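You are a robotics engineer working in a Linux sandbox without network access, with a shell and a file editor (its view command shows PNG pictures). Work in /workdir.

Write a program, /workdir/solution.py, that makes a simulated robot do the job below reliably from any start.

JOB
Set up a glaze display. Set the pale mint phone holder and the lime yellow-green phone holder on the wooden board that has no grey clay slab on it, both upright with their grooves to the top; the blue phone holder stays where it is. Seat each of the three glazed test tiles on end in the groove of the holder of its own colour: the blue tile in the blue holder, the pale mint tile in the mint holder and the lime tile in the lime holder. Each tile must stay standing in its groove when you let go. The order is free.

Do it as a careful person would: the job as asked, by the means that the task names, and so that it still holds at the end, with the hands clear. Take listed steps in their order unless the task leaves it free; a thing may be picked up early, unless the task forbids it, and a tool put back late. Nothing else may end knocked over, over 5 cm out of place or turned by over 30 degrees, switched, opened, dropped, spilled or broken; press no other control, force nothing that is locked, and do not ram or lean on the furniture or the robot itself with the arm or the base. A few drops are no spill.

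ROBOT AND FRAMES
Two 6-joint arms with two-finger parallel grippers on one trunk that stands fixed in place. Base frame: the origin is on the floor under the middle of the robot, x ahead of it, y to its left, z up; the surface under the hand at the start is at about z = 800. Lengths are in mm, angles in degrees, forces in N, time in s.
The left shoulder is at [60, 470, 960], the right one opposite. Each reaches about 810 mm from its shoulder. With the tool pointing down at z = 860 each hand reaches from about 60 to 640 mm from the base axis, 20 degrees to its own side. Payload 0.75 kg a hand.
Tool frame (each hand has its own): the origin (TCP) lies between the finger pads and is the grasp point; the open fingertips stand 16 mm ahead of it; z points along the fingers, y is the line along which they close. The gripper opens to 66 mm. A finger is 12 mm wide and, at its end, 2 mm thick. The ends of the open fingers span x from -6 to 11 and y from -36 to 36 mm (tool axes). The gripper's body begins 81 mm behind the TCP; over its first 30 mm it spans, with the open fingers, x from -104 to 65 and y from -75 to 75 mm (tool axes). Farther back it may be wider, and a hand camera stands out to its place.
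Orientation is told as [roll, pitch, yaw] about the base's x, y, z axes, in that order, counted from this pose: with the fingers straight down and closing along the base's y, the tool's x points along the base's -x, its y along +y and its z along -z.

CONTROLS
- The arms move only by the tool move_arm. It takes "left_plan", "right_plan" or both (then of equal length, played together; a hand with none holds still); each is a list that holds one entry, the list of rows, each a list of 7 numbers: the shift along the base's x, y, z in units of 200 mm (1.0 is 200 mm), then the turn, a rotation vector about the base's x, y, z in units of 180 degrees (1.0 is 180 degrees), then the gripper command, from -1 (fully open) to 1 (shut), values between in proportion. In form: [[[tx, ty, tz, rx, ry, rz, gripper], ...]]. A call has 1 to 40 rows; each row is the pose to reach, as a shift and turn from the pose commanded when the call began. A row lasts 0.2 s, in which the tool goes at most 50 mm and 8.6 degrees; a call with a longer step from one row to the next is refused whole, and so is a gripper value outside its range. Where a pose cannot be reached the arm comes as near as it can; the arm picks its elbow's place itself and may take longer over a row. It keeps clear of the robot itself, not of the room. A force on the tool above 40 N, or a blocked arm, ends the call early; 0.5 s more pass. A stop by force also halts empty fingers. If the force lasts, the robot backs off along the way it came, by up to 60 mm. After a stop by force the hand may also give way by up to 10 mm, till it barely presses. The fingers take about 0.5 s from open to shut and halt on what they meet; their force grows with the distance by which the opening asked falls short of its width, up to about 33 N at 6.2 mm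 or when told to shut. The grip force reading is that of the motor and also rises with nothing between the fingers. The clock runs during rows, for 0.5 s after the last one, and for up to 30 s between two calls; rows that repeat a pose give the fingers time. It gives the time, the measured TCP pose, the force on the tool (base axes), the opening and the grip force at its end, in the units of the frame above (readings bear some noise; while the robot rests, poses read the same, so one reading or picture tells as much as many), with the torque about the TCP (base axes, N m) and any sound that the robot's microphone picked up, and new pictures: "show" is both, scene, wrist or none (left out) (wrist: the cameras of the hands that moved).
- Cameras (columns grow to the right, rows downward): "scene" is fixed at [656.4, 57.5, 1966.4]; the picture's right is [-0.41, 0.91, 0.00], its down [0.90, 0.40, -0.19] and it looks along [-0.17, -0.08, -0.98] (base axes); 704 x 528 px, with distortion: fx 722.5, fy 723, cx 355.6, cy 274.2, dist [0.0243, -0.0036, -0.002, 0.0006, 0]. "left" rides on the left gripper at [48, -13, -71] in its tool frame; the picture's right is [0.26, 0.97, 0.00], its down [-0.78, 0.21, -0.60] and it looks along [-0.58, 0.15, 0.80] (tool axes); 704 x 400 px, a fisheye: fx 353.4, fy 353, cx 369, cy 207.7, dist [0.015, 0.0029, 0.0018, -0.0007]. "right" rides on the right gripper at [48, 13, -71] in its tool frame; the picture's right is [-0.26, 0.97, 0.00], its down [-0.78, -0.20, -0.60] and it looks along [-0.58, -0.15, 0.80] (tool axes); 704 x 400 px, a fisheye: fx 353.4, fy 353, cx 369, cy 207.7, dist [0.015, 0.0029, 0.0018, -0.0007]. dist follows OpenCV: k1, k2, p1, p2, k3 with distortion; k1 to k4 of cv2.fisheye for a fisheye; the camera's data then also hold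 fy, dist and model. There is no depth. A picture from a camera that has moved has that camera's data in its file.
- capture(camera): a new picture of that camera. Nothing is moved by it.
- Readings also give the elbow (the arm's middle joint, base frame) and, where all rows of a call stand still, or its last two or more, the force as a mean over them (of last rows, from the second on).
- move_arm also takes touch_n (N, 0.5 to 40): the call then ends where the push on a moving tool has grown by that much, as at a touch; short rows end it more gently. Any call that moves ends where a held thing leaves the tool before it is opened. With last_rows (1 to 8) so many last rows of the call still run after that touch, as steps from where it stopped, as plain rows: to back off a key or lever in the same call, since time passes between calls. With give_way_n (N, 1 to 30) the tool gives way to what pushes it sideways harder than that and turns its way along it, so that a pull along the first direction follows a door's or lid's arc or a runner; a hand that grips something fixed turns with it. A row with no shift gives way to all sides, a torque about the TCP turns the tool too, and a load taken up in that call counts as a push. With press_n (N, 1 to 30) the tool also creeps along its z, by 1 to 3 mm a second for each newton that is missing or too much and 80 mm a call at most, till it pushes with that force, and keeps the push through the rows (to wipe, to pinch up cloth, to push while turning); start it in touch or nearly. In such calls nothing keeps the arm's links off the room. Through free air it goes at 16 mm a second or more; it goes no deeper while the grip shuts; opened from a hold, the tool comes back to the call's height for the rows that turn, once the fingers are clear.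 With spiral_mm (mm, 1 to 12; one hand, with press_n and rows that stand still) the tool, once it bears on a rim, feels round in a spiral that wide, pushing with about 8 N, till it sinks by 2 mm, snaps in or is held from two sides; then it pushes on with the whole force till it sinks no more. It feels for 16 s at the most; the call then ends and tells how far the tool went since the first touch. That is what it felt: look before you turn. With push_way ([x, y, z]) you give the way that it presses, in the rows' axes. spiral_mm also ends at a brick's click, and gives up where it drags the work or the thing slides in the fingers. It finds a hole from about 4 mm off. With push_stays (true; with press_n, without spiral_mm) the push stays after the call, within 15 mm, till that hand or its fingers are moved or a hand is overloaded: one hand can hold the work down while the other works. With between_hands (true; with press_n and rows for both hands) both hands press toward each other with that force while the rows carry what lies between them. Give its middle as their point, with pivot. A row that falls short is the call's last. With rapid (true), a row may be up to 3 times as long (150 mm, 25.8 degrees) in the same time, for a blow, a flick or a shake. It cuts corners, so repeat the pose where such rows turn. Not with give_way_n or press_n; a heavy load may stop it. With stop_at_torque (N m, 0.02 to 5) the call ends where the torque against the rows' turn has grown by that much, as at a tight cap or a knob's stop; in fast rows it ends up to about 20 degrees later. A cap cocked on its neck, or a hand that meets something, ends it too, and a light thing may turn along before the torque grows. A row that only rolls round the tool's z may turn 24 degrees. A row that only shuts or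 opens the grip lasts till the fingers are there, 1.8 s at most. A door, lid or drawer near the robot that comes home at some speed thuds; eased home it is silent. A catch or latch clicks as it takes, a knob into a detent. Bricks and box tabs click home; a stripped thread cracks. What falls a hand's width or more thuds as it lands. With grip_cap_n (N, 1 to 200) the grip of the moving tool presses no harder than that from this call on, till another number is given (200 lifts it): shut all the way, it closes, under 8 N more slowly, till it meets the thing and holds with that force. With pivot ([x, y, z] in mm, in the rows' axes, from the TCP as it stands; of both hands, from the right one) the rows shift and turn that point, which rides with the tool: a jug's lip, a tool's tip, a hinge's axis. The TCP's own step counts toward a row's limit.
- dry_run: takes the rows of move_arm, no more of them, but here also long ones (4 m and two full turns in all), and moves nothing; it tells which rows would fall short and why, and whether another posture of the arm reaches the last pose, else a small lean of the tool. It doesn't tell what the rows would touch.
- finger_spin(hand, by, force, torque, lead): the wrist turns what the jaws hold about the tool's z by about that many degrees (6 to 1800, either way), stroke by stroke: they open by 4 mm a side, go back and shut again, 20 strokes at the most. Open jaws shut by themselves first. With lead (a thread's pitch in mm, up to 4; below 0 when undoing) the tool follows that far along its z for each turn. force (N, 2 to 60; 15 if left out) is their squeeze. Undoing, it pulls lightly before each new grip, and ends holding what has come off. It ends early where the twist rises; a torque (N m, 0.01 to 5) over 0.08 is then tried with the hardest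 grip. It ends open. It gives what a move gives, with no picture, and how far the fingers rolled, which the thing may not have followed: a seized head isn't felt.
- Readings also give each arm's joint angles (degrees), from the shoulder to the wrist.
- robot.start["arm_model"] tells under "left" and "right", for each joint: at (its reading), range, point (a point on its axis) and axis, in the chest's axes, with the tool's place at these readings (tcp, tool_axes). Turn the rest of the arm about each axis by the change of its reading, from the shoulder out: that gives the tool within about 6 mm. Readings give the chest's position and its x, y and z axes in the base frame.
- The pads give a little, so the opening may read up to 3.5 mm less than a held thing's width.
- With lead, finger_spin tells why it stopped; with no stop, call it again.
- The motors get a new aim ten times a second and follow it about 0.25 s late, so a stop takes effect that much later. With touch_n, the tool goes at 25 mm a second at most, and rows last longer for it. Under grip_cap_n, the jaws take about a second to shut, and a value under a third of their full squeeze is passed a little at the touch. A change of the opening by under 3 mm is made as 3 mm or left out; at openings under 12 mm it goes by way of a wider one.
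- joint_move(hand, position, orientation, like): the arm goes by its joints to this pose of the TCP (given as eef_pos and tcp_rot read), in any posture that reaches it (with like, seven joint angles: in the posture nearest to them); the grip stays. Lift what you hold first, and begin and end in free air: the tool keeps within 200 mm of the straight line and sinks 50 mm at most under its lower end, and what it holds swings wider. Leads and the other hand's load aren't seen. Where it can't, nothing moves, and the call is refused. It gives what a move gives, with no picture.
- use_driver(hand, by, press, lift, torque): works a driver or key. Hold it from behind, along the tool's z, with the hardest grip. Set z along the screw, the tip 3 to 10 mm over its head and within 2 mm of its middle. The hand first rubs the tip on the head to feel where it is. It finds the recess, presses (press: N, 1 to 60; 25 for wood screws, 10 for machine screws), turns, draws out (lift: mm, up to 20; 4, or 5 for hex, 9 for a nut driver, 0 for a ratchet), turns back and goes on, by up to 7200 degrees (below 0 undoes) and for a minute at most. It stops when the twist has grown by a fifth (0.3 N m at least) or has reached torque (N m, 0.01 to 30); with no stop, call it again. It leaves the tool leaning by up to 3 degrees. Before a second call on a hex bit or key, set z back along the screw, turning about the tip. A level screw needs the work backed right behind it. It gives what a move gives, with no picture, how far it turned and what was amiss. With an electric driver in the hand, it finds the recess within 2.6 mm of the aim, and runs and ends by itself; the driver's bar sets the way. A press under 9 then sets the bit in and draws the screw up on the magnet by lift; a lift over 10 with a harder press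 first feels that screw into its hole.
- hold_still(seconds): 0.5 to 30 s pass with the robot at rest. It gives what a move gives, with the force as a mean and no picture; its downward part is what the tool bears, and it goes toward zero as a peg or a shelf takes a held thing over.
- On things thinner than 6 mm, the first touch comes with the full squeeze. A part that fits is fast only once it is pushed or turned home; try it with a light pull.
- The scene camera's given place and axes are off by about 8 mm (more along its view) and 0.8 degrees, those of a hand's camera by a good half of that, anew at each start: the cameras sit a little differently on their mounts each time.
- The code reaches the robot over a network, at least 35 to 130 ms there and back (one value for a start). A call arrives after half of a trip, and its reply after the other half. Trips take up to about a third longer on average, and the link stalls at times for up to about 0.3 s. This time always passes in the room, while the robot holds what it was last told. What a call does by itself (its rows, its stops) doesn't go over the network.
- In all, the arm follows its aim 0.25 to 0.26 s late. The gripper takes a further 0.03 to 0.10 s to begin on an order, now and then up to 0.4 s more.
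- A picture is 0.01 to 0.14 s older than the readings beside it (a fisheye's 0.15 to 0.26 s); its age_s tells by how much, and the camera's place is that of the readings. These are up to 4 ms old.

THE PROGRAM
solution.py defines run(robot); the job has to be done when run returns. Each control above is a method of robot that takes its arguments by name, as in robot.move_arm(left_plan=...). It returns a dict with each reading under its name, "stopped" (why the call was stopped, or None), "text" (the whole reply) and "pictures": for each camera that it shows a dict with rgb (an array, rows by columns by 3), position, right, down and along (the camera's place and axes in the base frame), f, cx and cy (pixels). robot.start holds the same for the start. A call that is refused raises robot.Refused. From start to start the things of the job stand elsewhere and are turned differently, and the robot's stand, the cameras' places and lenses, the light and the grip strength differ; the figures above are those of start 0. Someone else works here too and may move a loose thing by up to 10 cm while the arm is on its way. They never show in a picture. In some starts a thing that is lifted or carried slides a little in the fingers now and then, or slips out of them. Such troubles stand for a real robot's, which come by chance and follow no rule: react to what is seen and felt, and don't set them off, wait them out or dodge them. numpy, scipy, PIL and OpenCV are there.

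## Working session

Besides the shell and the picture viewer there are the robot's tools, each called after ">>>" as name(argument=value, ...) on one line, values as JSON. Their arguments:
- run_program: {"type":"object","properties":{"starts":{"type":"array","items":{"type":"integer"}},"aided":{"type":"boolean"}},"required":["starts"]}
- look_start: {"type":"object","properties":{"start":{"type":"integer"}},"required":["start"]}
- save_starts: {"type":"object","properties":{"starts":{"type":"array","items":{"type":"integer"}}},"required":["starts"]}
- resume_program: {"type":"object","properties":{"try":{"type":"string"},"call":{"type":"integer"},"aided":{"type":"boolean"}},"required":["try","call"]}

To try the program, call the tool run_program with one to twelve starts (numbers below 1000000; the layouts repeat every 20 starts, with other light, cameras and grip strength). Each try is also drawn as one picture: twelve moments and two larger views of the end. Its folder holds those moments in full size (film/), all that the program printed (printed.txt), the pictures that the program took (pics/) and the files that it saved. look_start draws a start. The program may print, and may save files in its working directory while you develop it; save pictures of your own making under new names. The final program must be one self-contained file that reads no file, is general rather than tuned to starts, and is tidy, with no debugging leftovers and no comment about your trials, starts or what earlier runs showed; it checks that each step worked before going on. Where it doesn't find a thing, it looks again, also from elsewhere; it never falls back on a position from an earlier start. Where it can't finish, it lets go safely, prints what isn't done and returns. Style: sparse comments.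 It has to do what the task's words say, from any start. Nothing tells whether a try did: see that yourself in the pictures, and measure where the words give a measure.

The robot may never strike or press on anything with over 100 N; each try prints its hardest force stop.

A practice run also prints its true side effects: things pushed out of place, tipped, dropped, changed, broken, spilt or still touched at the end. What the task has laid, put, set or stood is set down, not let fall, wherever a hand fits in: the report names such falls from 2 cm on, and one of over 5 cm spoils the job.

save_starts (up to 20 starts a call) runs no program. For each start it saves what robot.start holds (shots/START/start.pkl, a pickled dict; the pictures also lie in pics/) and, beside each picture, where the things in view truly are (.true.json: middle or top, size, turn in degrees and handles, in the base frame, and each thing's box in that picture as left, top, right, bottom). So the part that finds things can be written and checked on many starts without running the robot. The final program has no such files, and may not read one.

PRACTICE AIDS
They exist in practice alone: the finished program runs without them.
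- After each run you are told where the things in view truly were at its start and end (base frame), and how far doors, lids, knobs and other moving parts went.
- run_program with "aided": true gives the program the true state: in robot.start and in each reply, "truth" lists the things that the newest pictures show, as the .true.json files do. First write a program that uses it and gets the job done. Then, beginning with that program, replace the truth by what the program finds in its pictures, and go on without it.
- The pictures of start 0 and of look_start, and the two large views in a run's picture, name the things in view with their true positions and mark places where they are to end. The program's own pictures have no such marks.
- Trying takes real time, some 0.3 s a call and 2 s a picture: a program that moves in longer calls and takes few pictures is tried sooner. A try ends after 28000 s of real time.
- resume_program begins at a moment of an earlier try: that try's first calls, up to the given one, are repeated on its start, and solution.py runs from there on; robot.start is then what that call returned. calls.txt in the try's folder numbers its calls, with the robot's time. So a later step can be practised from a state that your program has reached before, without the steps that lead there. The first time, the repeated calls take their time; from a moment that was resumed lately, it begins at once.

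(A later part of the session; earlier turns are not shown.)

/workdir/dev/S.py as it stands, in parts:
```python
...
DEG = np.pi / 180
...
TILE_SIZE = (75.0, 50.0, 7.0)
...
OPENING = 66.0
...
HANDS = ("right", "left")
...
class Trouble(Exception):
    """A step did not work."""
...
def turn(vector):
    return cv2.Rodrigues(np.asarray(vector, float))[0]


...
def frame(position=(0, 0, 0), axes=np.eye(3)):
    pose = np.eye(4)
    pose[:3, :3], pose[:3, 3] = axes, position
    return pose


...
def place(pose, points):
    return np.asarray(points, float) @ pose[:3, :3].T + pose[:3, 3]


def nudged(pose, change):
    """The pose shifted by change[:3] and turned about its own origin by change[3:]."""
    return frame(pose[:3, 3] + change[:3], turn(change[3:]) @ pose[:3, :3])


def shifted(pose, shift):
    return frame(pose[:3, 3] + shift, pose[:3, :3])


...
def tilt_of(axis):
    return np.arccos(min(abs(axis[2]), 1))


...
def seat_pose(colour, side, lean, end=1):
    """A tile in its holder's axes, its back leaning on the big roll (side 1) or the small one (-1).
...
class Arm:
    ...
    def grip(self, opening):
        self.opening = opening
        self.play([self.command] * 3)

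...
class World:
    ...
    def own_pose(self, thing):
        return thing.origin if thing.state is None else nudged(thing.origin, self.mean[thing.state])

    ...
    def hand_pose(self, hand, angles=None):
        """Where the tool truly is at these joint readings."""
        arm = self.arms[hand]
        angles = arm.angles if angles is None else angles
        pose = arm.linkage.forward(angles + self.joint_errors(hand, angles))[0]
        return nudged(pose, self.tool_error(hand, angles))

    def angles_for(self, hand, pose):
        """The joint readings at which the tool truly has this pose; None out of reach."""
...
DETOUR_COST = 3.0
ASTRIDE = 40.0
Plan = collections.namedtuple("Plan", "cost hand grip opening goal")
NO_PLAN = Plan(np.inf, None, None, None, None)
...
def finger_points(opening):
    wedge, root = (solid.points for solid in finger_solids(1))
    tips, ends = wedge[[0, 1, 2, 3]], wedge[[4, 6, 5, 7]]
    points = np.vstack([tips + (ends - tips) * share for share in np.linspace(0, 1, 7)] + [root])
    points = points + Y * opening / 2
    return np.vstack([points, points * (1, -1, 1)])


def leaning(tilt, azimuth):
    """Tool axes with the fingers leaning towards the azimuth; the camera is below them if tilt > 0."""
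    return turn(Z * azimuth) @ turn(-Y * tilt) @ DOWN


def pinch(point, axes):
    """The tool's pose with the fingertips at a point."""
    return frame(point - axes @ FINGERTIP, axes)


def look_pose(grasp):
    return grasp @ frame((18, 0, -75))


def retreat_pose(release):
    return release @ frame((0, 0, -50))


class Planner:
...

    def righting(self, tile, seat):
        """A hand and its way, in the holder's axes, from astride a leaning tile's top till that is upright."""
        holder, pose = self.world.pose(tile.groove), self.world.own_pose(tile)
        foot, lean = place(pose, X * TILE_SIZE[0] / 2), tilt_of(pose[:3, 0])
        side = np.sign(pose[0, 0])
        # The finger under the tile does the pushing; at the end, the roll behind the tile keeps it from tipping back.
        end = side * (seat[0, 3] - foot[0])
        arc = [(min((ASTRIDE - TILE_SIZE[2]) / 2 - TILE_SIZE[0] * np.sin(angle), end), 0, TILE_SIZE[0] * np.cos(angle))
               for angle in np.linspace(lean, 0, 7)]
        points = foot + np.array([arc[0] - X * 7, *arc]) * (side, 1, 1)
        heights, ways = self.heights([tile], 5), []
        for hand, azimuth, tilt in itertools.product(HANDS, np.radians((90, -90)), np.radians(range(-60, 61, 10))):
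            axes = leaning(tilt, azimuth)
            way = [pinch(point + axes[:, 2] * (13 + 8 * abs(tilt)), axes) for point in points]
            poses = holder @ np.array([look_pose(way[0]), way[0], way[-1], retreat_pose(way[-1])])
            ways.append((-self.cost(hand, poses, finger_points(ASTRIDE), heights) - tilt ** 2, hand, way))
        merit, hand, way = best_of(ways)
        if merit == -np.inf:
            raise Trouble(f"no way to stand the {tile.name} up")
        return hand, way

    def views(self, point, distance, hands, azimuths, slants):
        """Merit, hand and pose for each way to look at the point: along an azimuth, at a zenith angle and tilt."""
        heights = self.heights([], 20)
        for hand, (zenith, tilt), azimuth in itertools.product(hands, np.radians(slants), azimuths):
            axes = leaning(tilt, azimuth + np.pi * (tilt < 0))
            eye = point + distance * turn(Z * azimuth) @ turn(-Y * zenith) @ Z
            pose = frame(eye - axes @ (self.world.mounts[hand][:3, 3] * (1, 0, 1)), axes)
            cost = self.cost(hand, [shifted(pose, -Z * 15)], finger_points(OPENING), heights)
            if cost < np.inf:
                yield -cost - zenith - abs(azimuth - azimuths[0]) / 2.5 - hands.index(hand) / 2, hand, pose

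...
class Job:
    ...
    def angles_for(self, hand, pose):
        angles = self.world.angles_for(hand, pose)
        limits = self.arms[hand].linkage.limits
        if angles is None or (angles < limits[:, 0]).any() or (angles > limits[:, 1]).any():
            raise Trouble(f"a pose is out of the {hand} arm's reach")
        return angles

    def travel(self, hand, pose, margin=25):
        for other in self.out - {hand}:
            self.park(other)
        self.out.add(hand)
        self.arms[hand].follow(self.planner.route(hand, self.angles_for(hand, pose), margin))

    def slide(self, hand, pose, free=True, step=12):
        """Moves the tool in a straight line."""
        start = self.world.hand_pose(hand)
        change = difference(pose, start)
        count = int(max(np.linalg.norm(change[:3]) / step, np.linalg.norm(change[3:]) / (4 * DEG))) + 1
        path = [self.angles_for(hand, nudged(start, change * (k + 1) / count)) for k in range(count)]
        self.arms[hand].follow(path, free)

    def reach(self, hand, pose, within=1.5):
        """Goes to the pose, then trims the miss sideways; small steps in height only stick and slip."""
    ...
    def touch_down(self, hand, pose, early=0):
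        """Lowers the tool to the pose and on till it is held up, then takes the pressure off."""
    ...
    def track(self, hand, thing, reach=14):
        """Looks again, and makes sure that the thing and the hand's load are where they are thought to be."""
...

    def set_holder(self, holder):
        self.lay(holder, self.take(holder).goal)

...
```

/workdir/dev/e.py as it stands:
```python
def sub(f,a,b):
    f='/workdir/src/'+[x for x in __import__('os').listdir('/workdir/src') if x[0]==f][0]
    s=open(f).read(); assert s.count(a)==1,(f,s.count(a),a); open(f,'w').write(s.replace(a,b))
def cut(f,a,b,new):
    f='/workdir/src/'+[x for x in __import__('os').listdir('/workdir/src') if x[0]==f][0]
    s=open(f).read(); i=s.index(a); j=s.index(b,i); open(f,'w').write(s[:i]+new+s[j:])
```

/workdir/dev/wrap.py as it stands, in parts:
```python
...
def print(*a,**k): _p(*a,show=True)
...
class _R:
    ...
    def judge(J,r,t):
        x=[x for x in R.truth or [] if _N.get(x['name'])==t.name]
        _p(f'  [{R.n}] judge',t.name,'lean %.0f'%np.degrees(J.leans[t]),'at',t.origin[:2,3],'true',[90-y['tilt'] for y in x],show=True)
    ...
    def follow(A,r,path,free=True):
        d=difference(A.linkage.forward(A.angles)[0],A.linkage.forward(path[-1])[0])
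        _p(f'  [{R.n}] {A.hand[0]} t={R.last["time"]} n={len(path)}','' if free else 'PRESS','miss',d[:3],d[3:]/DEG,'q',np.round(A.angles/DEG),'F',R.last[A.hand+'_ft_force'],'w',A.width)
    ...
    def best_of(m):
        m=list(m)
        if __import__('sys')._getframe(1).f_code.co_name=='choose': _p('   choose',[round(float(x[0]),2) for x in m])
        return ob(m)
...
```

```bash
cd /workdir && tail -20 src/c_arm.py && head -50 src/d_world.py && cat src/b_vision.py
```

```text
    def relax(self):
        self.play([self.aim(self.angles, 0)])

    def grip(self, opening):
        self.opening = opening
        self.play([self.command] * 3)

    def ease_open(self, opening):
        """Lets the squeeze fade first, so that what is held settles without a kick."""
        for step in self.width + np.array([-3.4, 3]):
            self.grip(float(np.clip(step, 0, opening)))
        self.grip(opening)

    def jump(self, angles):
        """Goes to these readings by the joints, which also settles what pose is commanded."""
        pose = self.aim(angles, 0)
        euler = Rotation.from_matrix(pose[:3, :3] @ DOWN).as_euler("xyz", degrees=True)
        self.order(self.robot.joint_move, pose, hand=self.hand, position=pose[:3, 3].tolist(),
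                   orientation=euler.tolist(), like=np.insert(angles / DEG, 2, 0).tolist())


# ---------------------------------------------------------------- what is where

def spreads(shift, angle):
    return np.r_[np.broadcast_to(shift, 3), np.broadcast_to(angle, 3) * DEG]


def best_of(matches):
    return max(matches, key=lambda match: match[0])


LOOSE = spreads((50, 50, 0.2), (0.15, 0.15, 15))
SETTLED = spreads((1.5, 1.5, 0.2), (0.15, 0.15, 1.5))
IN_HAND = spreads((2.5, 0.7, 2.5), (2, 3, 1.5))
SNUG = spreads(0.5, 0.7)
WOBBLE = spreads(3.0, 0.6)
CELL = 2.5


class World:
    """Kalman filter over the things' poses, the cameras' mounts and the arms' errors."""

    def __init__(self, start, arms):
        self.arms = arms
        self.mean, self.covariance = np.zeros(0), np.zeros((0, 0))
        self.mounts, self.mount_state, self.arm_state, self.wobble, self.seen_at = {}, {}, {}, {}, {}
        for name, data in start["pictures"].items():
            axes = np.column_stack([data["right"], data["down"], data["along"]])
            pose = frame(data["position"], Rotation.from_matrix(axes).as_matrix())
            if name in arms:
                self.mounts[name] = inverse(tool_pose(start, name)) @ pose
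                self.mount_state[name] = self.add_state(spreads(4.5, 0.35))
                offsets, sags = np.array([0.7, 1.5, 2, 2.5, 3, 3]), np.array([0, 0.15, 0.3, 1.5, 1.5, 0])
                self.arm_state[name] = self.add_state(np.r_[offsets * DEG, sags * DEG, 5, 5, 5])
                self.wobble[name] = self.add_state(WOBBLE)
                self.seen_at[name] = arms[name].angles
            else:
                self.mounts[name] = pose
                self.mount_state[name] = self.add_state(spreads((8, 8, 15), 0.6))
        length, width, thickness = np.array(TILE_SIZE) / 2
        tile, glaze = ([box((-length, length), (-width, width), (bottom, thickness))]
                       for bottom in (-thickness, thickness - GLAZE))
        depth, breadth, height = BOARD_SIZE
        board = [box((-depth / 2, depth / 2), (-breadth / 2, breadth / 2), (0, height))]
        self.board = Thing("board", "wood", board, 0.3, spacing=8)
        self.tiles = {colour: Thing("tile", colour, tile, 0.25, coloured=glaze) for colour in COLOURS}
        self.holders = {colour: Thing("holder", colour, holder_solids(**HOLDERS[colour]), 0.7)
                        for colour in COLOURS}
        self.things = [self.board, *self.holders.values(), *self.tiles.values()]


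# ---------------------------------------------------------------- pictures

def soft(value, width):
    return np.clip(value / width, -1, 1)


class Picture:
    """A camera picture with its lens and, for each kind of thing, a score from -1 to 1 per pixel."""

    def __init__(self, data):
        self.data = data
        self.rgb = cv2.GaussianBlur(data["rgb"].astype(np.float32), (0, 0), 0.7)
        self.size = self.rgb.shape[:2]
        red, green, blue = np.moveaxis(cv2.GaussianBlur(self.rgb, (0, 0), 0.7) + 10, 2, 0)
        u, v = np.log(green / red), np.log(blue / green)
        # The brown table serves as the reference for brightness and colour cast.
        brown = (u < -0.19) & (v < -0.27) & (red > 45) & (red < 190)
        level = 0.42 * np.percentile(green, 80)
        if brown.mean() > 0.04:
            level = np.median(green[brown])
            u = u - np.clip(np.median(u[brown]) + 0.28, -0.05, 0.05)
            v = v - np.clip(np.median(v[brown]) + 0.43, -0.06, 0.06)
        light = np.log(green / level)
        shade = np.clip(-light, 0, 1)
        self.scores = {
            "blue": soft(u + v - 0.08 + 0.25 * shade, 0.13),
            "lime": np.minimum(soft(u - 0.25 * v - 0.12 + 0.1 * shade, 0.08), soft(0.12 - v, 0.1)),
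            "mint": np.minimum.reduce([soft(u + 0.3 * v + 0.04 * shade, 0.06), soft(0.15 - v, 0.1),
                                       soft(light + 1.1, 0.2)]),
            "wood": np.minimum(soft(light - 0.38, 0.15), soft(0.06 - u, 0.04)),
            "dark": soft(0.35 - light, 0.25),
        }
        self.hues = {
            "blue": np.minimum(soft(v - 0.08, 0.1), soft(u + v - 0.15, 0.1)),
            "lime": np.minimum.reduce([soft(u + 0.12, 0.08), soft(-v - 0.4, 0.15), soft(light + 0.2, 0.2)]),
            "mint": np.minimum.reduce([soft(u - 0.04, 0.05), soft(0.22 - np.abs(v + 0.14), 0.06),
                                       soft(light - 0.2, 0.2)]),
        }
        self.glare = soft(green - min(2.4 * level, 236), 10)
        self.grey = (u + v > -0.17) & (green < 225)
        self.bare = (u + v < -0.36) & (light < 0.6) & (u < -0.12)

    def project(self, points):
        """Pixels of points given in the camera's axes."""
        lens, k = self.data, self.data["dist"]
        x, y, z = np.moveaxis(points, -1, 0)
        if lens["model"] == "fisheye":
            radius = np.hypot(x, y) + 1e-9
            angle = np.minimum(np.arctan2(radius, z), 1.7)
            scale = angle * np.polyval([k[3], k[2], k[1], k[0], 1], angle ** 2) / radius
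            x, y = x * scale, y * scale
        else:
            x, y = x / z, y / z
            r2 = x * x + y * y
            scale = np.polyval([k[4], k[1], k[0], 1], r2)
            x, y = (x * scale + 2 * k[2] * x * y + k[3] * (r2 + 2 * x * x),
                    y * scale + k[2] * (r2 + 2 * y * y) + 2 * k[3] * x * y)
        return np.stack([lens["f"] * x + lens["cx"], lens["fy"] * y + lens["cy"]], -1)

    def trace(self, starts, ends, spacing):
        """Points along edges (camera's axes), some pixels apart, with the edges' directions."""
        lengths = np.linalg.norm(unit(starts) - unit(ends), axis=1) * self.data["f"] + 1e-9
        run = np.cumsum(lengths)
        marks = np.arange(spacing / 2, lengths.sum(), spacing)
        index = np.searchsorted(run, marks)
        share = (1 - (run[index] - marks) / lengths[index])[:, None]
        return starts[index] * (1 - share) + ends[index] * share, unit(ends - starts)[index]

    def cover(self, solids, pose, mask=None):
        """Mask of the pixels that the solids cover; the pose is in the camera's axes."""
        mask = np.zeros(self.size, np.uint8) if mask is None else mask
        for solid in solids:
            starts, ends = (place(pose, p) for p in solid.outline(inverse(pose)[:3, 3]))
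            if len(starts) == 0 or starts[:, 2].max() < 5:
                continue
            rim = np.vstack([starts, ends, self.trace(starts, ends, 12)[0]])
            middle = unit(unit(rim).mean(0))
            first = unit(np.cross(middle, Y))
            order = np.argsort(np.arctan2(rim @ np.cross(middle, first), rim @ first))
            cv2.fillPoly(mask, [np.round(self.project(rim[order]) * 8).astype(np.int32)], 1, shift=3)
        return mask

    def contour(self, thing, pose):
        """Points on a thing's outline: place, outward direction, pixel, normal, pixels per mm."""
        eye = inverse(pose)[:3, 3]
        points, outward, along = [], [], []
        for solid in thing.coloured:
            starts, ends = (place(pose, p) for p in thing.edges(solid, eye, self.data["f"]))
            spots, tangents = self.trace(starts, ends, thing.spacing)
            normals = unit(np.cross(spots, tangents))
            points.append(spots)
            along.append(tangents)
            outward.append(normals * -np.sign(normals @ place(pose, solid.middle))[:, None])
        points, outward, along = np.vstack(points), np.vstack(outward), np.vstack(along)
        pixels = self.project(points)
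        normals = unit(self.project(points + 0.1 * along) - pixels)[:, ::-1] * (1, -1)
        gains = ((self.project(points + 0.1 * outward) - pixels) * normals).sum(1) / 0.1
        normals *= np.sign(gains)[:, None]
        keep = (points[:, 2] > 5) & (pixels > 3).all(1) & (pixels < np.array(self.size[::-1]) - 4).all(1)
        if len(thing.solids) > 1 and keep.any():
            keep &= sample(self.cover(thing.solids, pose), (pixels + 2.5 * normals)[None])[0] == 0
        return points[keep], outward[keep], pixels[keep], normals[keep], np.abs(gains[keep])

    def edges_near(self, score, pixels, normals, reach):
        """How far along each normal the score steps down, and whether such a step was seen.

        A score of exactly 0 marks a pixel that tells nothing.
        """
        span = int(np.clip(reach / 2, 4, 12))
        steps = np.arange(-reach - span, reach + span + 1)
        profile = sample(score, pixels[:, None] + normals[:, None] * steps[:, None])
        sums = np.cumsum(np.pad(profile, ((0, 0), (1, 0))), 1)
        at = np.arange(span, len(steps) - span)
        inner = (sums[:, at] - sums[:, at - span]) / span
        outer = (sums[:, at + span + 1] - sums[:, at + 1]) / span
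        merit = np.minimum(inner, 0.7) + np.minimum(-outer, 0.7) + 0.5 * (inner - outer)
        best = (merit - 0.3 * (steps[at] / reach) ** 2).argmax(1)
        rows = np.arange(len(best))
        seen = (inner[rows, best] > 0.25) & (outer[rows, best] < -0.25)
        return self.steepest(pixels, normals, steps[at][best]), seen

    def steepest(self, pixels, normals, offsets):
        """How far along each normal the colour changes fastest, close to the given offsets."""
        fine = offsets[:, None] + np.arange(-2.5, 2.6, 0.25)
        colours = sample(self.rgb, pixels[:, None] + normals[:, None] * fine[..., None])
        slope = ((colours[:, 4:] - colours[:, :-4]) ** 2).sum(2) + 1e-6
        weights = (slope / slope.max(1, keepdims=True)) ** 3
        return (weights * fine[:, 2:-2]).sum(1) / weights.sum(1)

    def grain(self):
        """For each pixel, how clearly an edge runs there, as a vector at twice the angle of its normal."""
        dx, dy = (cv2.Sobel(np.log(self.rgb + 20), -1, *order) / 8 for order in ((1, 0), (0, 1)))
        xx, yy, xy = ((a * b).sum(2) for a, b in ((dx, dx), (dy, dy), (dx, dy)))
        contrast = cv2.GaussianBlur(xx + yy, (0, 0), 3) + 0.0015
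        return cv2.GaussianBlur(np.dstack([xx - yy, 2 * xy]), (0, 0), 1.3) / contrast[..., None]

    def edginess(self, pixels, normals):
        """From 0 to 1: whether edges of any colour run through the pixels, across the normals."""
        x, y = np.moveaxis(normals, -1, 0)
        return np.clip((sample(self.grain, pixels) * np.stack([x * x - y * y, 2 * x * y], -1)).sum(-1), 0, 1)

    def marks(self, marks, poses):
        """For each pose in the camera's axes: the marks' places, and from 0 to 1 how openly they face the camera."""
        axes, origins = poses[:, :3, :3], poses[:, None, :3, 3]
        rays = unit(-origins @ axes - marks[:, 0])
        facing = np.maximum((rays * marks[:, 1]).sum(2), (rays * marks[:, 2]).sum(2))
        return marks[:, 0] @ axes.transpose(0, 2, 1) + origins, np.clip(facing / 0.2, 0, 1)


def sample(image, pixels):
    pixels = pixels.astype(np.float32)
    return cv2.remap(image, pixels[..., 0], pixels[..., 1], cv2.INTER_LINEAR)


def grown(mask, pixels):
    return cv2.dilate(mask, cv2.getStructuringElement(cv2.MORPH_ELLIPSE, (2 * pixels + 1,) * 2))


class Thing:
    """A solid model with its pose: in the base frame, in a hand, or in the groove of a holder."""

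    def __init__(self, kind, colour, solids, roughness, spacing=4, coloured=None):
        self.kind, self.colour, self.solids, self.coloured = kind, colour, solids, coloured or solids
        self.roughness, self.spacing = roughness, spacing
        self.name = f"{colour} {kind}"
        self.points = np.vstack([solid.points for solid in solids])
        self.size = np.ptp(self.points, axis=0)
        self.origin, self.hand, self.groove, self.state = None, None, None, None

    def edges(self, solid, eye, focal):
        if self.kind != "board":
            return solid.outline(eye)
        # The board's sides may be lit or dark, so only top edges with no side in view are used.
        corners = np.array([(1, 1, 2), (-1, 1, 2), (-1, -1, 2), (1, -1, 2)]) * self.size / 2
        outward = np.array([Y, -X, -Y, X])
        beyond = ((eye - corners) * outward).sum(1)
        clean = focal * self.size[2] * beyond / (beyond ** 2 + eye[2] ** 2) < 2.5
        return corners[clean], np.roll(corners, -1, 0)[clean]

    def score(self, picture):
        """Generous, for finding edges. Glare may wash out a tile that lies on the table."""
        score = picture.scores[self.colour]
        if self.kind == "tile" and not (self.hand or self.groove) and self.origin[2, 3] < TABLE + 6:
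            return np.maximum(score, 0.6 * picture.glare)
        return score

    def match(self, picture):
        """Strict, for telling the thing from others."""
        if self.kind == "board":
            return np.maximum.reduce([picture.scores["wood"] - picture.grey, *picture.hues.values()])
        hue = picture.hues[self.colour]
        return hue if self.kind == "tile" else 0.6 * hue + 0.4 * picture.scores[self.colour]
```

```bash
cd /workdir && for f in build.py e.py wrap.py top.py top2.py ov.py h.py q3.py t10.py; do echo "=== $f"; cat dev/$f; done; ls; ls runs 2>/dev/null | tail
```

```text
=== build.py
import glob,sys
src=''.join(open(f).read() for f in sorted(glob.glob('/workdir/src/*.py')))
extra=''.join('\n\n'+open(f).read() for f in sys.argv[1:])
open('/workdir/solution.py','w').write(src+extra)
open('/workdir/dev/S.py','w').write(src)
=== e.py
def sub(f,a,b):
    f='/workdir/src/'+[x for x in __import__('os').listdir('/workdir/src') if x[0]==f][0]
    s=open(f).read(); assert s.count(a)==1,(f,s.count(a),a); open(f,'w').write(s.replace(a,b))
def cut(f,a,b,new):
    f='/workdir/src/'+[x for x in __import__('os').listdir('/workdir/src') if x[0]==f][0]
    s=open(f).read(); i=s.index(a); j=s.index(b,i); open(f,'w').write(s[:i]+new+s[j:])
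=== wrap.py
import pickle, time, traceback, builtins
_LOG=[]
def _p(*a,show=False):
    t=' '.join(str(x) for x in a); _LOG.append(t)
    if show: builtins.print(t[:170])
def print(*a,**k): _p(*a,show=True)
np.set_printoptions(suppress=True,linewidth=220,precision=1)
_N={'ware board':'wood board','blue phone holder':'blue holder','lime green phone holder':'lime holder','mint phone holder':'mint holder','blue test tile':'blue tile','lime test tile':'lime tile','mint test tile':'mint tile'}
class _R:
    def __init__(s,r): s.r=r; s.start=r.start; s.Refused=r.Refused; s.n=0; s.truth=r.start.get('truth'); s.last=r.start; s.log=[]
    def __getattr__(s,k):
        def f(**kw):
            s.n+=1; o=getattr(s.r,k)(**kw); s.log.append((k,kw,o))
            if o.get('truth'): s.truth=o['truth']
            if k!='capture': s.last=o
            if o.get('stopped'): _p('   !!',s.n,o['stopped'],show=True)
            return o
        return f
def _wrap(cls,name,after=None,before=None):
    o=getattr(cls,name)
    def f(s,*a,**k):
        if before: before(s,*a,**k)
        r=o(s,*a,**k)
        if after: after(s,r,*a,**k)
        return r
    f.__name__=name; setattr(cls,name,f)
_run=run
def run(robot):
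    R=_R(robot); snaps=[]
    def fit(J,r,pic,cam,*a):
        W=J.world; im=pic.data['rgb'].copy(); v=inverse(W.camera_pose(cam))
        for t in list(r)+[t for t in W.things if t.groove]+(W.finger_things(cam) if cam in J.arms else []):
            for u in pic.contour(t,v@W.pose(t))[2]: cv2.circle(im,(int(round(u[0]*8)),int(round(u[1]*8))),6,(255,0,0),-1,cv2.LINE_AA,3)
        cv2.putText(im,f'{R.n} {cam}',(5,20),0,.7,(255,255,0),2); cv2.imwrite(f'o{R.n:03d}.jpg',im[:,:,::-1])
        _p(f'  [{R.n}] fit {cam}',' '.join(f'{t.colour[0]}{t.kind[0]}:{x:.2f}' for t,x in r.items() if x>0),'wob',W.mean[W.wobble[cam]]*[1,1,1,57,57,57] if cam in J.arms else '')
        T={_N[x['name']]:x for x in R.truth or [] if 'centre' in x and x['name'] in _N}
        for t in r:
            if t.hand or (t.kind!='board' and r[t]>0 and cam!='scene' and np.linalg.norm(place(v,W.pose(t)[:3,3]))<220):
                p=W.pose(t); c=place(p,(t.points.max(0)+t.points.min(0))/2); x=T.get(t.name)
                _p('      ',t.name,'H' if t.hand else '',c,'yaw %.1f tilt %.1f'%(yaw_of(p)/DEG,np.degrees(np.arccos(p[2,2]))),'z0 %.1f'%place(p,t.points)[:,2].min(),(f"| err {c-x['centre']} yaw {x['yaw']} tilt {x['tilt']} z0 {x['foot_top_z'][0]}" if x else ''),('own '+str(W.mean[t.state]*[1,1,1,57,57,57]) if t.hand else ''))
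    def judge(J,r,t):
        x=[x for x in R.truth or [] if _N.get(x['name'])==t.name]
        _p(f'  [{R.n}] judge',t.name,'lean %.0f'%np.degrees(J.leans[t]),'at',t.origin[:2,3],'true',[90-y['tilt'] for y in x],show=True)
    def letgo(J,t):
        x=[x for x in R.truth or [] if _N.get(x['name'])==t.name]; y=[x for x in R.truth or [] if _N.get(x['name'])==t.colour+' holder']
        if t.kind=='tile' and x and y and x[0]['tilt']>45:
            W=J.world; p=inverse(W.pose(W.holders[t.colour]))@W.pose(t); q=turn(-Z*y[0]['yaw']*DEG)@(np.array(x[0]['centre'])-y[0]['centre'])
            _p(f'  [{R.n}] release',t.name,'est lean %.1f'%np.degrees(np.arcsin(p[2,2])),'at',p[:3,3],'true lean',90-x[0]['tilt'],'at',q[:2],x[0]['foot_top_z'][0],show=True)
    _wrap(Job,'let_go',before=letgo)
    _wrap(Job,'judge',judge)
    def snap(J,r,cam):
        W=J.world; snaps.append(dict(n=R.n,cam=cam,mean=W.mean.copy(),cov=W.covariance.copy(),things=[(t.origin,t.hand) for t in W.things],arms={h:(a.angles,a.width) for h,a in J.arms.items()},seen=dict(W.seen_at),grooves=[bool(t.groove) for t in W.things],cmd={h:(a.command,a.learnt.copy(),a.opening) for h,a in J.arms.items()},clutter=np.packbits(J.planner.clutter)))
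    def follow(A,r,path,free=True):
        d=difference(A.linkage.forward(A.angles)[0],A.linkage.forward(path[-1])[0])
        _p(f'  [{R.n}] {A.hand[0]} t={R.last["time"]} n={len(path)}','' if free else 'PRESS','miss',d[:3],d[3:]/DEG,'q',np.round(A.angles/DEG),'F',R.last[A.hand+'_ft_force'],'w',A.width)
    _wrap(Job,'fit',fit); _wrap(Job,'picture',snap); _wrap(Arm,'follow',follow)
    _wrap(Arm,'grip',lambda A,r,o:_p(f'  [{R.n}] grip',o,A.width,R.last[A.hand+'_grasp_force']))
    global best_of
    ob=best_of
    def best_of(m):
        m=list(m)
        if __import__('sys')._getframe(1).f_code.co_name=='choose': _p('   choose',[round(float(x[0]),2) for x in m])
        return ob(m)
    _wrap(Planner,'plan',lambda P,r,t,*a:_p('   plan',t.name,r.hand,'cost %.2f'%r.cost,'tool z',(P.world.pose(t)@r.grip)[:3,2].round(2).tolist(),'goal',r.goal[:3,3]))
    for n in('straighten','set_holder','seat_tile','calibrate','survey','recover','sweep','examine','lay','put_down'):
        if hasattr(Job,n): _wrap(Job,n,before=lambda J,*a,n=n:_p('==',n,*[getattr(x,'name',x) for x in a[:1]],'call',R.n,show=n in('straighten','sweep','examine','put_down') or (n=='lay' and a[0].kind=='tile')))
    _wrap(Job,'calibrate',lambda J,r,h:_p('   mount',J.world.mean[J.world.mount_state[h]]*[1,1,1,57,57,57]))
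    oi=Trouble.__init__
    def ti(s,*a): oi(s,f'[{R.n}] '+a[0])
    Trouble.__init__=ti
    t0=time.process_time()
    try: _run(R)
    except Exception: builtins.print(traceback.format_exc()[-1500:])
    _p('cpu %.0f calls %d'%(time.process_time()-t0,R.n),'final tilts',[(x['name'][:4],x['tilt']) for x in R.truth or [] if x['name'] in _N and 'tile' in x['name']],show=True)
    open('log.txt','w').write('\n'.join(_LOG))
    pickle.dump((robot.start,R.log,snaps),open('log.pkl','wb'))
=== top.py
_K=[0]; _PLAN=[(c,d) for r in range(3) for c in ('mint','blue','lime') for d in (1,)]+[('mint',-1),('blue',-1),('lime',-1)]
def _topple(J,t):
    c,d=_PLAN[_K[0]]; _K[0]+=1; W=J.world; keep=t.origin; s=J.sides[t]
    t.origin=nudged(keep,np.r_[0,0,0,0,-s*0.02,0]); hand,way=J.planner.righting(t); t.origin=keep
    H=W.pose(t.groove); J.travel(hand,H@look_pose(way[-1])); J.track(hand,t.groove,20); J.arms[hand].opening=ASTRIDE
    J.slide(hand,H@way[-1]); J.slide(hand,H@shifted(way[-1],-X*s*d*(30 if d>0 else 29)),step=3); J.arms[hand].grip(66)
    J.slide(hand,shifted(W.hand_pose(hand),Z*35)); J.checked.discard(t); J.leans.pop(t); print('toppled',c,d)
_steps=Job.steps
def steps(J):
    any_=False
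    for st in _steps(J):
        if st[0].__name__!='judge' or st[1] not in J.leans: any_=True; yield st[0],st[1],st[2]+15
    if not any_ and _K[0]<len(_PLAN): yield functools.partial(_topple,J),J.world.tiles[_PLAN[_K[0]][0]],99
Job.steps=steps
=== top2.py
COLOUR='mint'; N=16; LOG=[]
ENDS=[0.5,2,-1,0.5,3.5]
class XJ(Job):
    k=0
    def tilt(s,hand):
        r=s.robot.capture(camera=hand); t=[x for x in r['truth'] if x['name']==COLOUR+' test tile' and 'centre' in x][0]
        h=[x for x in r['truth'] if x['name'].startswith(COLOUR) and 'holder' in x['name'] and 'centre' in x][0]
        q=turn(-Z*h['yaw']*DEG)@(np.array(t['centre'])-h['centre'])
        return '%d@%.0f/%d'%(90-t['tilt'],q[0],(t['yaw']-h['yaw']+90)%180-90)
    def straighten(self, tile):
        world, holder = self.world, tile.groove
        hand, way = self.planner.righting(tile,shifted(seat_pose(COLOUR,1,0),X*ENDS[XJ.k%len(ENDS)])); arm = self.arms[hand]; e=ENDS[XJ.k%len(ENDS)]; XJ.k+=1
        s=np.sign(world.own_pose(tile)[0,0])
        if 0: way[-1]=shifted(way[-1],X*(e-2)); way[-2]=shifted(way[-2],X*(e-2)); way[-3]=shifted(way[-3],X*(e-2))
        self.checked.clear(); self.leans.pop(tile)
        self.travel(hand, world.pose(holder) @ look_pose(way[0])); self.track(hand, holder, 20)
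        arm.opening = ASTRIDE
        self.reach(hand, world.pose(holder) @ way[0], 3); out=[self.tilt(hand)]
        arm.follow([self.angles_for(hand, world.pose(holder) @ pose) for pose in way[1:] for _ in range(2)])
        self.track(hand, holder); self.reach(hand, world.pose(holder) @ way[-1])
        c=(inverse(world.pose(holder))@world.hand_pose(hand))[0,3]
        for opening in (26, 15, 0, 9.5, 9.5, 13, 16.5, ASTRIDE):
            arm.grip(opening); out.append('%.0f:%s'%(arm.width,self.tilt(hand)))
        self.slide(hand, retreat_pose(world.hand_pose(hand)), step=8); out.append('back:'+self.tilt(hand))
        print('e',e,'c %.1f'%c,' '.join(out))
        if abs(int(out[-1][5:].split('@')[0]))<10 and XJ.k<N:
            self.slide(hand, world.pose(holder) @ way[-1]); self.slide(hand, world.pose(holder) @ shifted(way[-1],-X*38),step=3); arm.grip(66)
            self.slide(hand,shifted(world.hand_pose(hand),Z*35))
        arm.opening = OPENING
        self.judge(tile)
    def steps(s):
        for st in super().steps():
            if st[1] in HANDS or st[1] is s.world.board or (st[1].colour==COLOUR and st[0].__name__!='straighten' and not (st[0].__name__=='seat_tile' and st[1].groove)): yield st
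        t=s.world.tiles[COLOUR]
        if s.k<N and t.groove and t in s.leans:
            if s.leans[t]<UPRIGHT: t.origin=nudged(t.origin,np.r_[0,0,0,0,-.02,0])
            yield s.straighten,t,N+6
def run(robot):
    J=XJ(robot)
    try: J.work()
    except Exception as e: print(repr(e))
=== ov.py
import sys,glob,cv2; sys.path.insert(0,'dev')
from mont import mont
# usage: ov.py [scale] run_start:from-to ...
args=sys.argv[1:]; scale=None
if ':' not in args[0]: scale=float(args.pop(0))
fs=[]
for a in args:
    r,rng=a.split(':'); n,s=r.split('_'); run=f'runs/{int(n):03d}_start{s}'
    for part in rng.split(','):
        lo,hi=(part.split('-')*2)[:2]
        fs+=[f for f in sorted(glob.glob(run+'/o*.jpg')) if int(lo)<=int(f.split('/o')[-1][:-4])<=int(hi)]
ims=[cv2.imread(f)[:,:,::-1] for f in fs]; ims=[cv2.resize(i,(533,400)) if i.shape[0]>400 else i for i in ims]
n=len(ims); mont(ims,1 if n==1 else 2 if n<=4 else 3 if n<=12 else 4,'view/a.png',scale or (1 if n<=4 else .75 if n<=12 else .55))
=== h.py
import sys,pickle,json,time; sys.path.insert(0,'/workdir/dev')
import numpy as np, cv2
from S import *
import S
from mont import mont,lab
np.set_printoptions(suppress=True,linewidth=200,precision=2)
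NAMES={'ware board':'wood board','blue phone holder':'blue holder','lime green phone holder':'lime holder','mint phone holder':'mint holder','blue test tile':'blue tile','lime test tile':'lime tile','mint test tile':'mint tile'}
def truth(t):
    t=t['things'] if isinstance(t,dict) else t
    out={}
    for x in t:
        if 'centre' in x and x['name'] in NAMES:
            n=NAMES[x['name']]; z=x['foot_top_z'][0]+(3.5 if 'tile' in n else 0)
            out[n]=flat_pose(x['centre'][0],x['centre'][1],z,np.radians(x['yaw']+(90 if 'board' in n else 0)))
    return out
class FA:
    def __init__(s,st,h): s.h=h; s.linkage=Linkage(st,h); s.read(st)
    def read(s,r): s.angles=np.radians(r[s.h+'_joint angles'])[JOINTS]; s.width=r[s.h+'_gripper_width']
def overlay(W,pic,cam,things,col=(255,0,0),im=None):
    im=pic.data['rgb'].copy() if im is None else im
    v=inverse(W.camera_pose(cam))
    for t in things:
        if t.origin is None: continue
        px=pic.contour(t,v@W.pose(t))[2]
        for u in px: cv2.circle(im,(int(round(u[0]*8)),int(round(u[1]*8))),7,col,-1,cv2.LINE_AA,3)
    return im
import glob
_C={}
def load(run):
    n,st=run.split('_')
    if run not in _C: _C[run]=pickle.load(open(f'/workdir/runs/{int(n):03d}_start{st}/log.pkl','rb'))
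    return _C[run]
class FR:
    def __init__(s,st): s.start=st; s.reply=st
    def capture(s,camera): return s.reply
def restore(run,n):
    st,L,sn=load(run); s=[x for x in sn if x['n']==n][0]; J=Job(FR(st)); W=J.world
    W.mean,W.covariance=s['mean'].copy(),s['cov'].copy(); W.seen_at=dict(s['seen'])
    for t,(o,h) in zip(W.things,s['things']): t.origin,t.hand=o,h
    for h,(a,w) in s['arms'].items(): J.arms[h].angles,J.arms[h].width=a,w
    for t,g in zip(W.things,s.get('grooves',[])): t.groove=W.holders[t.colour] if g else None
    J.robot.reply=L[n-1][2]
    return J,Picture(L[n-1][2]['pictures'][s['cam']]),s['cam']
def gray(a): return np.repeat(np.clip((a+1)*127.5,0,255).astype(np.uint8)[...,None],3,2)
=== q3.py
from h import *
st,L,sn=load(sys.argv[1]); a,b=int(sys.argv[2]),int(sys.argv[3]); c=sys.argv[4]
for i in range(a,b):
    k,kw,o=L[i-1]
    T=o.get('truth') or []
    t=[x for x in T if x['name']==c+' test tile' and 'centre' in x]; h=[x for x in T if x['name'].startswith(c) and 'holder' in x['name'] and 'centre' in x]
    if k=='capture' and t and h:
        t,h=t[0],h[0]; q=turn(-Z*h['yaw']*DEG)@(np.array(t['centre'])-h['centre']); print(i,kw['camera'],'lean',90-t['tilt'],q[:2],t['foot_top_z'],h['centre'],h['yaw'],h['tilt'])
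=== t10.py
from h import *
ims=[]
for s in range(20):
    st=pickle.load(open(f'shots/{s}/start.pkl','rb')); J=Job(FR(st)); W=J.world; T=truth(json.load(open(f'shots/{s}/pics/000_scene.true.json')))
    for t in W.things: W.put(t,T[t.name],spreads((1,1,.1),(.1,.1,1)))
    pic=Picture(st['pictures']['scene']); J.fit(pic,'scene',25); J.planner.note_clutter(pic)
    im=pic.data['rgb'].copy(); sp=np.array(J.planner.spare_places(W.tiles['blue']))
    for u in pic.project(place(inverse(W.camera_pose('scene')),sp)): cv2.circle(im,tuple(u.astype(int).tolist()),3,(255,0,0),-1)
    ims.append(im)
    B=W.pose(W.board); J.planner.clutter[:int(580/2.5)]=0
    W.put(W.holders['mint'],B@flat_pose(-56,97,12,np.pi)); W.put(W.holders['lime'],B@flat_pose(-56,-97,12,np.pi))
    out=[]
    for c,t in W.tiles.items(): W.put(t,shifted(seat_pose(c,1,0),X*4),groove=W.holders[c])
    for c,t in W.tiles.items():
        for side,l in((1,30),(-1,42)):
            W.put(t,seat_pose(c,side,l*DEG),groove=W.holders[c]); seat=shifted(seat_pose(c,side,0),X*side*4.5)
            try: h,w=J.planner.righting(t,side); out.append(f'{c[0]}{side} {h[0]} e{min(W.angles_for(h,W.pose(t.groove)@x)[2] for x in (look_pose(w[0]),w[0],w[-1]))/DEG:.0f} a{np.degrees(np.arcsin(w[0][1,2])):.0f}')
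            except Trouble: out.append(c[0]+' NONE')
        W.put(t,seat,groove=W.holders[c])
    print(s,B[:2,3].round(),len(sp),sp[:,0].min()-B[0,3].round(),' | '.join(out))
mont([ims[k] for k in (0,4,5,8,12,17)],3,'view/a.png',.7)
dev
pics
runs
shots
solution.py
src
src_v1
src_v2
src_v3
start0
view
013_start6
014_start17
015_start17
016_start17
017_start17
018_start17
018_start7
019_start7
020_start7
021_start7
```

```bash
cd /workdir && ls runs | tr '\n' ' '; echo; for d in runs/*; do grep -h -A1 "release" $d/printed.txt 2>/dev/null | grep -v '^--' | paste - - | sed "s|^|$(basename $d) |" | cut -c1-230; done | sed 's/  */ /g' | sort -k4,4 -s
```

```text
002_start0 003_start0 004_start1 005_start1 006_start1 007_start1 008_start1 009_start1 010_start0 010_start2 010_start3 010_start4 010_start6 010_start7 011_start11 011_start2 011_start6 011_start7 012_start2 012_start6 012_start7 013_start0 013_start12 013_start17 013_start4 013_start5 013_start6 014_start17 015_start17 016_start17 017_start17 018_start17 018_start7 019_start7 020_start7 021_start7 
012_start2 [101] release blue tile est lean 0.6 at [ 0.5 0.3 41.7] true lean 1 at [1. 1.] 817.0	 [108] judge blue tile lean 0 at [ 2. -2.] true [0]
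012_start6 [105] release blue tile est lean -1.3 at [-3.8 1.9 49.9] true lean 26 at [12. -0.] 840.0	[112] the blue tile was not seen in its groove
012_start7 [92] release blue tile est lean 0.4 at [ 0.8 0.2 41.6] true lean 1 at [0. 1.] 817.0	 [99] judge blue tile lean 0 at [2. 0.] true [0]
013_start0 [94] release blue tile est lean 0.0 at [ 1.6 1.3 40.2] true lean 0 at [2. 2.] 817.0	 [101] judge blue tile lean 32 at [-9.2 2. ] true [28]
013_start0 [152] release blue tile est lean 0.0 at [ 1.5 0. 41. ] true lean 1 at [1. 0.] 817.0	 [159] judge blue tile lean 0 at [ 1. -2.] true [3]
013_start17 [89] release blue tile est lean -0.0 at [ 7.6 0.9 43. ] true lean 0 at [7. 1.] 817.0	 [96] judge blue tile lean 44 at [21.9 2. ] true [40]
013_start17 [143] release blue tile est lean -0.1 at [ 8.2 0.5 42.9] true lean 0 at [8. 0.9] 817.0	 [150] judge blue tile lean 0 at [9. 0.] true [0]
013_start4 [112] release blue tile est lean -1.2 at [ 9.2 0.3 42. ] true lean 0 at [8. 1.] 817.0	 [118] judge blue tile lean 41 at [22.2 0. ] true [40]
013_start6 [90] release blue tile est lean -0.3 at [ 3.4 4.4 43.6] true lean 0 at [3. 4.] 818.0	 [97] judge blue tile lean 0 at [5. 0.] true [0]
019_start7 [95] release blue tile est lean 0.1 at [ 2.7 -1. 41.7] true lean 0 at [ 2. -1.] 817.0	 [101] judge blue tile lean 3 at [-1.3 0. ] true [2]
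012_start2 [136] release lime tile est lean -0.0 at [ 1.1 -1.7 41.4] true lean 0 at [ 2. -2.] 817.0	 [143] judge lime tile lean 0 at [ 3.5 -2. ] true [0]
012_start6 [145] release lime tile est lean -0.2 at [ 1.3 -1.2 41.6] true lean 0 at [ 2. -1.] 817.0	 [152] judge lime tile lean 0 at [ 1.5 -2. ] true [0]
012_start7 [128] release lime tile est lean 0.1 at [ 1. -0.5 42.2] true lean 0 at [ 2. -1.] 817.0	 [135] judge lime tile lean 0 at [3.5 0. ] true [0]
013_start0 [208] release lime tile est lean -0.3 at [ 3. -1.7 41.1] true lean 0 at [ 4. -2.] 817.0	 [215] judge lime tile lean 0 at [ 2.5 -2. ] true [0]
013_start12 [454] release lime tile est lean 1.3 at [ 8.8 1.2 42.7] true lean 0 at [10. 0.8] 817.0	 [461] judge lime tile lean 0 at [10.5 2. ] true [0]
013_start17 [176] release lime tile est lean -0.1 at [ 2.6 -1.6 42.4] true lean 0 at [ 3. -2.] 817.0	 [183] judge lime tile lean 0 at [ 2.5 -2. ] true [0]
013_start4 [176] release lime tile est lean -2.0 at [ 3.6 1.9 43.2] true lean 0 at [5. 2.] 817.0	 [183] judge lime tile lean 0 at [4.5 2. ] true [0]
013_start5 [230] release lime tile est lean -0.4 at [ 4. -0.3 43.1] true lean -1 at [ 4. -0.] 818.0	 [237] judge lime tile lean 0 at [2.5 0. ] true [0]
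013_start6 [124] release lime tile est lean -0.3 at [ 2.2 -2.3 42. ] true lean 0 at [ 3. -2.] 817.0	 [131] judge lime tile lean 0 at [ 2.5 -4. ] true [0]
019_start7 [130] release lime tile est lean -0.6 at [ 2.3 -2. 43.1] true lean 0 at [ 3. -1.9] 817.0	 [137] judge lime tile lean 0 at [ 4.5 -2. ] true [0]
012_start2 [172] release mint tile est lean 0.5 at [ 3.1 0.3 40.7] true lean 1 at [4. 0.] 818.0	 [179] judge mint tile lean 0 at [3.5 0. ] true [5]
012_start6 [185] release mint tile est lean 3.7 at [ 9.4 0.6 42. ] true lean 0 at [9. 0.6] 818.0	[192] the mint tile was not seen in its groove
012_start7 [164] release mint tile est lean 0.2 at [ 2.9 -0.3 41.4] true lean 1 at [3. 0.1] 819.0	 [171] judge mint tile lean 33 at [-4.6 -2. ] true [31]
012_start7 [198] release mint tile est lean 0.5 at [ 3.1 1.2 42.1] true lean 1 at [3. 1.1] 818.0	 [205] judge mint tile lean 33 at [-4.6 2. ] true [31]
012_start7 [232] release mint tile est lean 0.3 at [ 3. 1.1 42.6] true lean 0 at [4. 0.1] 818.0	 [239] judge mint tile lean 0 at [5.5 2. ] true [0]
013_start0 [244] release mint tile est lean 0.2 at [ 5.1 0.5 42.3] true lean 0 at [ 5. -0.1] 818.0	 [251] judge mint tile lean 32 at [-4.6 0. ] true [31]
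013_start0 [276] release mint tile est lean 0.1 at [ 5.6 2.5 43.2] true lean 0 at [6. 1.9] 818.0	 [283] judge mint tile lean 0 at [6.5 2. ] true [0]
013_start12 [503] release mint tile est lean 2.5 at [10.3 -2.8 42.4] true lean 2 at [ 9. -2.] 818.0	 [510] judge mint tile lean 41 at [27.7 -2. ] true [42]
013_start12 [617] release mint tile est lean -0.2 at [11.7 -2.4 42.6] true lean -1 at [11. -2.] 818.0	 [624] judge mint tile lean 0 at [13. -2.] true [0]
013_start17 [208] release mint tile est lean 0.2 at [ 5.1 0.8 42.7] true lean 1 at [5. 0.9] 818.0	 [215] judge mint tile lean 26 at [-4.3 0. ] true [31]
013_start17 [240] release mint tile est lean -0.0 at [ 4.6 2.4 43.2] true lean 0 at [5. 1.9] 818.0	 [247] judge mint tile lean 30 at [-4.6 2. ] true [31]
013_start17 [273] release mint tile est lean -0.2 at [ 3.8 2.6 43.6] true lean 0 at [3.1 2.9] 818.0	 [280] judge mint tile lean 0 at [4.5 2. ] true [0]
013_start4 [208] release mint tile est lean 0.2 at [ 5.7 0.1 43.2] true lean 0 at [ 5. -1.] 818.0	 [215] judge mint tile lean 32 at [-4.6 0. ] true [31]
013_start4 [240] release mint tile est lean -0.1 at [ 4.7 -0. 44. ] true lean 0 at [ 5. -1.] 818.0	 [247] judge mint tile lean 0 at [4.5 0. ] true [0]
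013_start5 [298] release mint tile est lean -0.0 at [ 3.3 -1.2 42.4] true lean 0 at [ 4. -1.] 818.0	 [305] judge mint tile lean 3 at [ 2.3 -2. ] true [0]
013_start6 [158] release mint tile est lean -0.2 at [ 4.4 0.5 41. ] true lean 0 at [ 5. -0.1] 818.0	 [165] judge mint tile lean 0 at [4.5 0. ] true [0]
019_start7 [165] release mint tile est lean 0.1 at [ 6.3 1. 41.9] true lean 1 at [7. 1.] 818.0	 [172] judge mint tile lean 0 at [6.5 2. ] true [0]
```

```bash
cd /workdir/dev && python - <<'E'
from e import *
cut('e','    def righting(self','    def views(self','''    def righting(self, tile):
        """A hand, its opening and its way, in the holder's axes, from astride a leaning tile till that is upright."""
        holder, pose = self.world.pose(tile.groove), self.world.own_pose(tile)
        foot, lean = place(pose, X * TILE_SIZE[0] / 2), tilt_of(pose[:3, 0])
        side = np.sign(pose[0, 0])
        # The finger under the tile does the pushing. The foot stays by the roll that has stopped it.
        end = side * (seat_pose(tile.colour, -side, 0)[0, 3] - foot[0]) - 1.5
        heights, ways = self.heights([tile], 5), []
        for opening, extra in ((40, 0), (28, 2)):
            arc = [(min((opening - TILE_SIZE[2]) / 2 - TILE_SIZE[0] * np.sin(angle), end), 0,
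                    TILE_SIZE[0] * np.cos(angle)) for angle in np.linspace(lean, 0, 7)]
            points = foot + np.array([arc[0] - X * opening / 6, *arc]) * (side, 1, 1)
            for hand, azimuth, tilt in itertools.product(HANDS, np.radians((90, -90)), np.radians(range(-60, 61, 10))):
                axes = leaning(tilt, azimuth)
                way = [pinch(point + axes[:, 2] * (13 + 8 * abs(tilt)), axes) for point in points]
                poses = holder @ np.array([look_pose(way[0]), way[0], way[-1], retreat_pose(way[-1])])
                cost = self.cost(hand, poses, finger_points(opening), heights) + tilt ** 2 + extra
                ways.append((-cost, hand, opening, way))
        merit, hand, opening, way = best_of(ways)
        if merit == -np.inf:
            raise Trouble(f"no way to stand the {tile.name} up")
        return hand, opening, way

''')
sub('e','ASTRIDE = 40.0\n','')
cut('f','    def straighten(self','    def set_holder(self','''    def straighten(self, tile):
        """Pushes a leaning tile upright, takes it by its faces and stands it with its back at the roll."""
        world, holder = self.world, tile.groove
        hand, astride, way = self.planner.righting(tile)
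        arm = self.arms[hand]
        self.checked.clear()
        self.leans.pop(tile)
        self.travel(hand, world.pose(holder) @ look_pose(way[0]))
        self.track(hand, holder, 20)
        arm.opening = astride
        self.slide(hand, world.pose(holder) @ way[0] @ frame((0, 0, -30)))
        self.track(hand, holder)
        self.reach(hand, world.pose(holder) @ way[0], 3)
        arm.follow([self.angles_for(hand, world.pose(holder) @ pose) for pose in way[1:] for _ in range(2)])
        self.track(hand, holder)
        self.reach(hand, world.pose(holder) @ way[-1])
        for opening in (26, 15, 0):
            arm.grip(opening)
        if abs(arm.width - TILE_SIZE[2]) > 4:
            raise Trouble(f"the grip on the {tile.name} is {arm.width:.0f} mm wide")
        seat = seat_pose(tile.colour, self.sides[tile], 0)
        release = shifted(way[-1], X * (seat[0, 3] + self.sides[tile] * 0.5 - way[-1][0, 3]))
        self.slide(hand, shifted(world.hand_pose(hand), Z * 9), step=3)
        self.track(hand, holder)
        self.reach(hand, world.pose(holder) @ shifted(release, Z * 8))
        self.track(hand, holder)
        self.touch_down(hand, world.pose(holder) @ release)
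        # The jaws part by steps, so that the tile's rocking dies down between them.
        for opening in (9.5, 9.5, 13, 16.5, astride):
            arm.grip(opening)
        self.slide(hand, retreat_pose(world.hand_pose(hand)), step=8)
        arm.opening = OPENING
        self.judge(tile)
        self.checked.discard(tile)

''')
E
cat > top.py <<'E'
_K=[0]; _PLAN=[(c,1) for r in range(4) for c in ('mint','blue')]+[('lime',1),('lime',1),('mint',-1),('blue',-1),('lime',-1),('mint',1),('mint',1)]
def _state(J,c):
    T=J.robot.truth; t=[x for x in T if x['name']==c+' test tile' and 'centre' in x]; h=[x for x in T if x['name'].startswith(c) and 'holder' in x['name'] and 'centre' in x]
    if not t or not h: return '?'
    t,h=t[0],h[0]; q=turn(-Z*h['yaw']*DEG)@(np.array(t['centre'])-h['centre'])
    return '%d@%.0f H%s/%d'%(90-t['tilt'],q[0],[round(v) for v in h['centre'][:2]],h['yaw'])
def _topple(J,t):
    c,d=_PLAN[_K[0]]; _K[0]+=1; W=J.world; keep=t.origin; s=J.sides[t]
    t.origin=nudged(keep,np.r_[0,0,0,0,-s*0.02,0]); hand,op,way=J.planner.righting(t); t.origin=keep
    top=shifted(way[-1],X*(keep[0,3]-way[-1][0,3]))
    H=W.pose(t.groove); J.travel(hand,H@look_pose(top)); J.track(hand,t.groove,20); H=W.pose(t.groove); J.arms[hand].opening=40
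    J.slide(hand,H@top); J.slide(hand,H@shifted(top,-X*s*d*27),step=3); J.arms[hand].grip(66)
    J.slide(hand,shifted(W.hand_pose(hand),Z*35)); J.checked.discard(t); J.leans.pop(t); print('toppled',c,d)
_steps=Job.steps
def steps(J):
    any_=False
    for st in _steps(J):
        if st[0].__name__!='judge' or st[1] not in J.leans: any_=True; yield st[0],st[1],st[2]+15
    if not any_ and _K[0]<len(_PLAN): yield functools.partial(_topple,J),J.world.tiles[_PLAN[_K[0]][0]],99
Job.steps=steps
_st=Job.straighten
def straighten(J,t):
    a=_state(J,t.colour)
    try: _st(J,t)
    finally: print('  S',t.colour,a,'->',_state(J,t.colour))
Job.straighten=straighten
E
cd /workdir && python dev/build.py dev/wrap.py dev/top.py && cat runs/019_start7/printed.txt | head -30; sed -n 168,182p runs/019_start7/calls.txt | cut -c1-150
```

```text
  [95] release blue tile est lean 0.1 at [ 2.7 -1.  41.7] true lean 0 at [ 2. -1.] 817.0
  [101] judge blue tile lean 3 at [-1.3  0. ] true [2]
  [130] release lime tile est lean -0.6 at [ 2.3 -2.  43.1] true lean 0 at [ 3.  -1.9] 817.0
  [137] judge lime tile lean 0 at [ 4.5 -2. ] true [0]
  [165] release mint tile est lean 0.1 at [ 6.3  1.  41.9] true lean 1 at [7. 1.] 818.0
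  [172] judge mint tile lean 0 at [6.5 2. ] true [0]
toppled mint 1
  [190] judge mint tile lean 32 at [-4.6  0. ] true [31]
== straighten mint tile call 195
  [216] judge mint tile lean 32 at [-4.6  2. ] true [31]
== straighten mint tile call 219
  [238] judge mint tile lean 30 at [-4.6  0. ] true [31]
== straighten mint tile call 241
  [260] judge mint tile lean 0 at [8.5 2. ] true [0]
toppled blue 1
  [279] judge blue tile lean 32 at [-9.2 -2. ] true [28]
== straighten blue tile call 283
  [308] judge blue tile lean 0 at [ 9. -2.] true [0]
toppled lime 1
  [325] judge lime tile lean 28 at [-5.2 -4. ] true [28]
== straighten lime tile call 328
  [349] judge lime tile lean 0 at [ 8.5 -4. ] true [0]
toppled mint 1
  [367] judge mint tile lean 47 at [27.1  4. ] true [-46]
== straighten mint tile call 372
  [391] judge mint tile lean 32 at [-4.6  4. ] true [31]
== straighten mint tile call 394
  [413] judge mint tile lean 32 at [-4.6  4. ] true [31]
== straighten mint tile call 416
  [435] judge mint tile lean 32 at [-4.6  4. ] true [31]
168 313.9 s move_arm
169 316.7 s move_arm
170 321.0 s move_arm
171 324.3 s move_arm
172 324.4 s capture
173 331.9 s move_arm
174 332.7 s joint_move
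175 332.7 s capture
176 338.0 s move_arm
177 340.6 s move_arm
178 340.6 s capture
179 343.6 s move_arm
180 347.1 s move_arm
181 348.5 s move_arm
182 350.5 s move_arm
```

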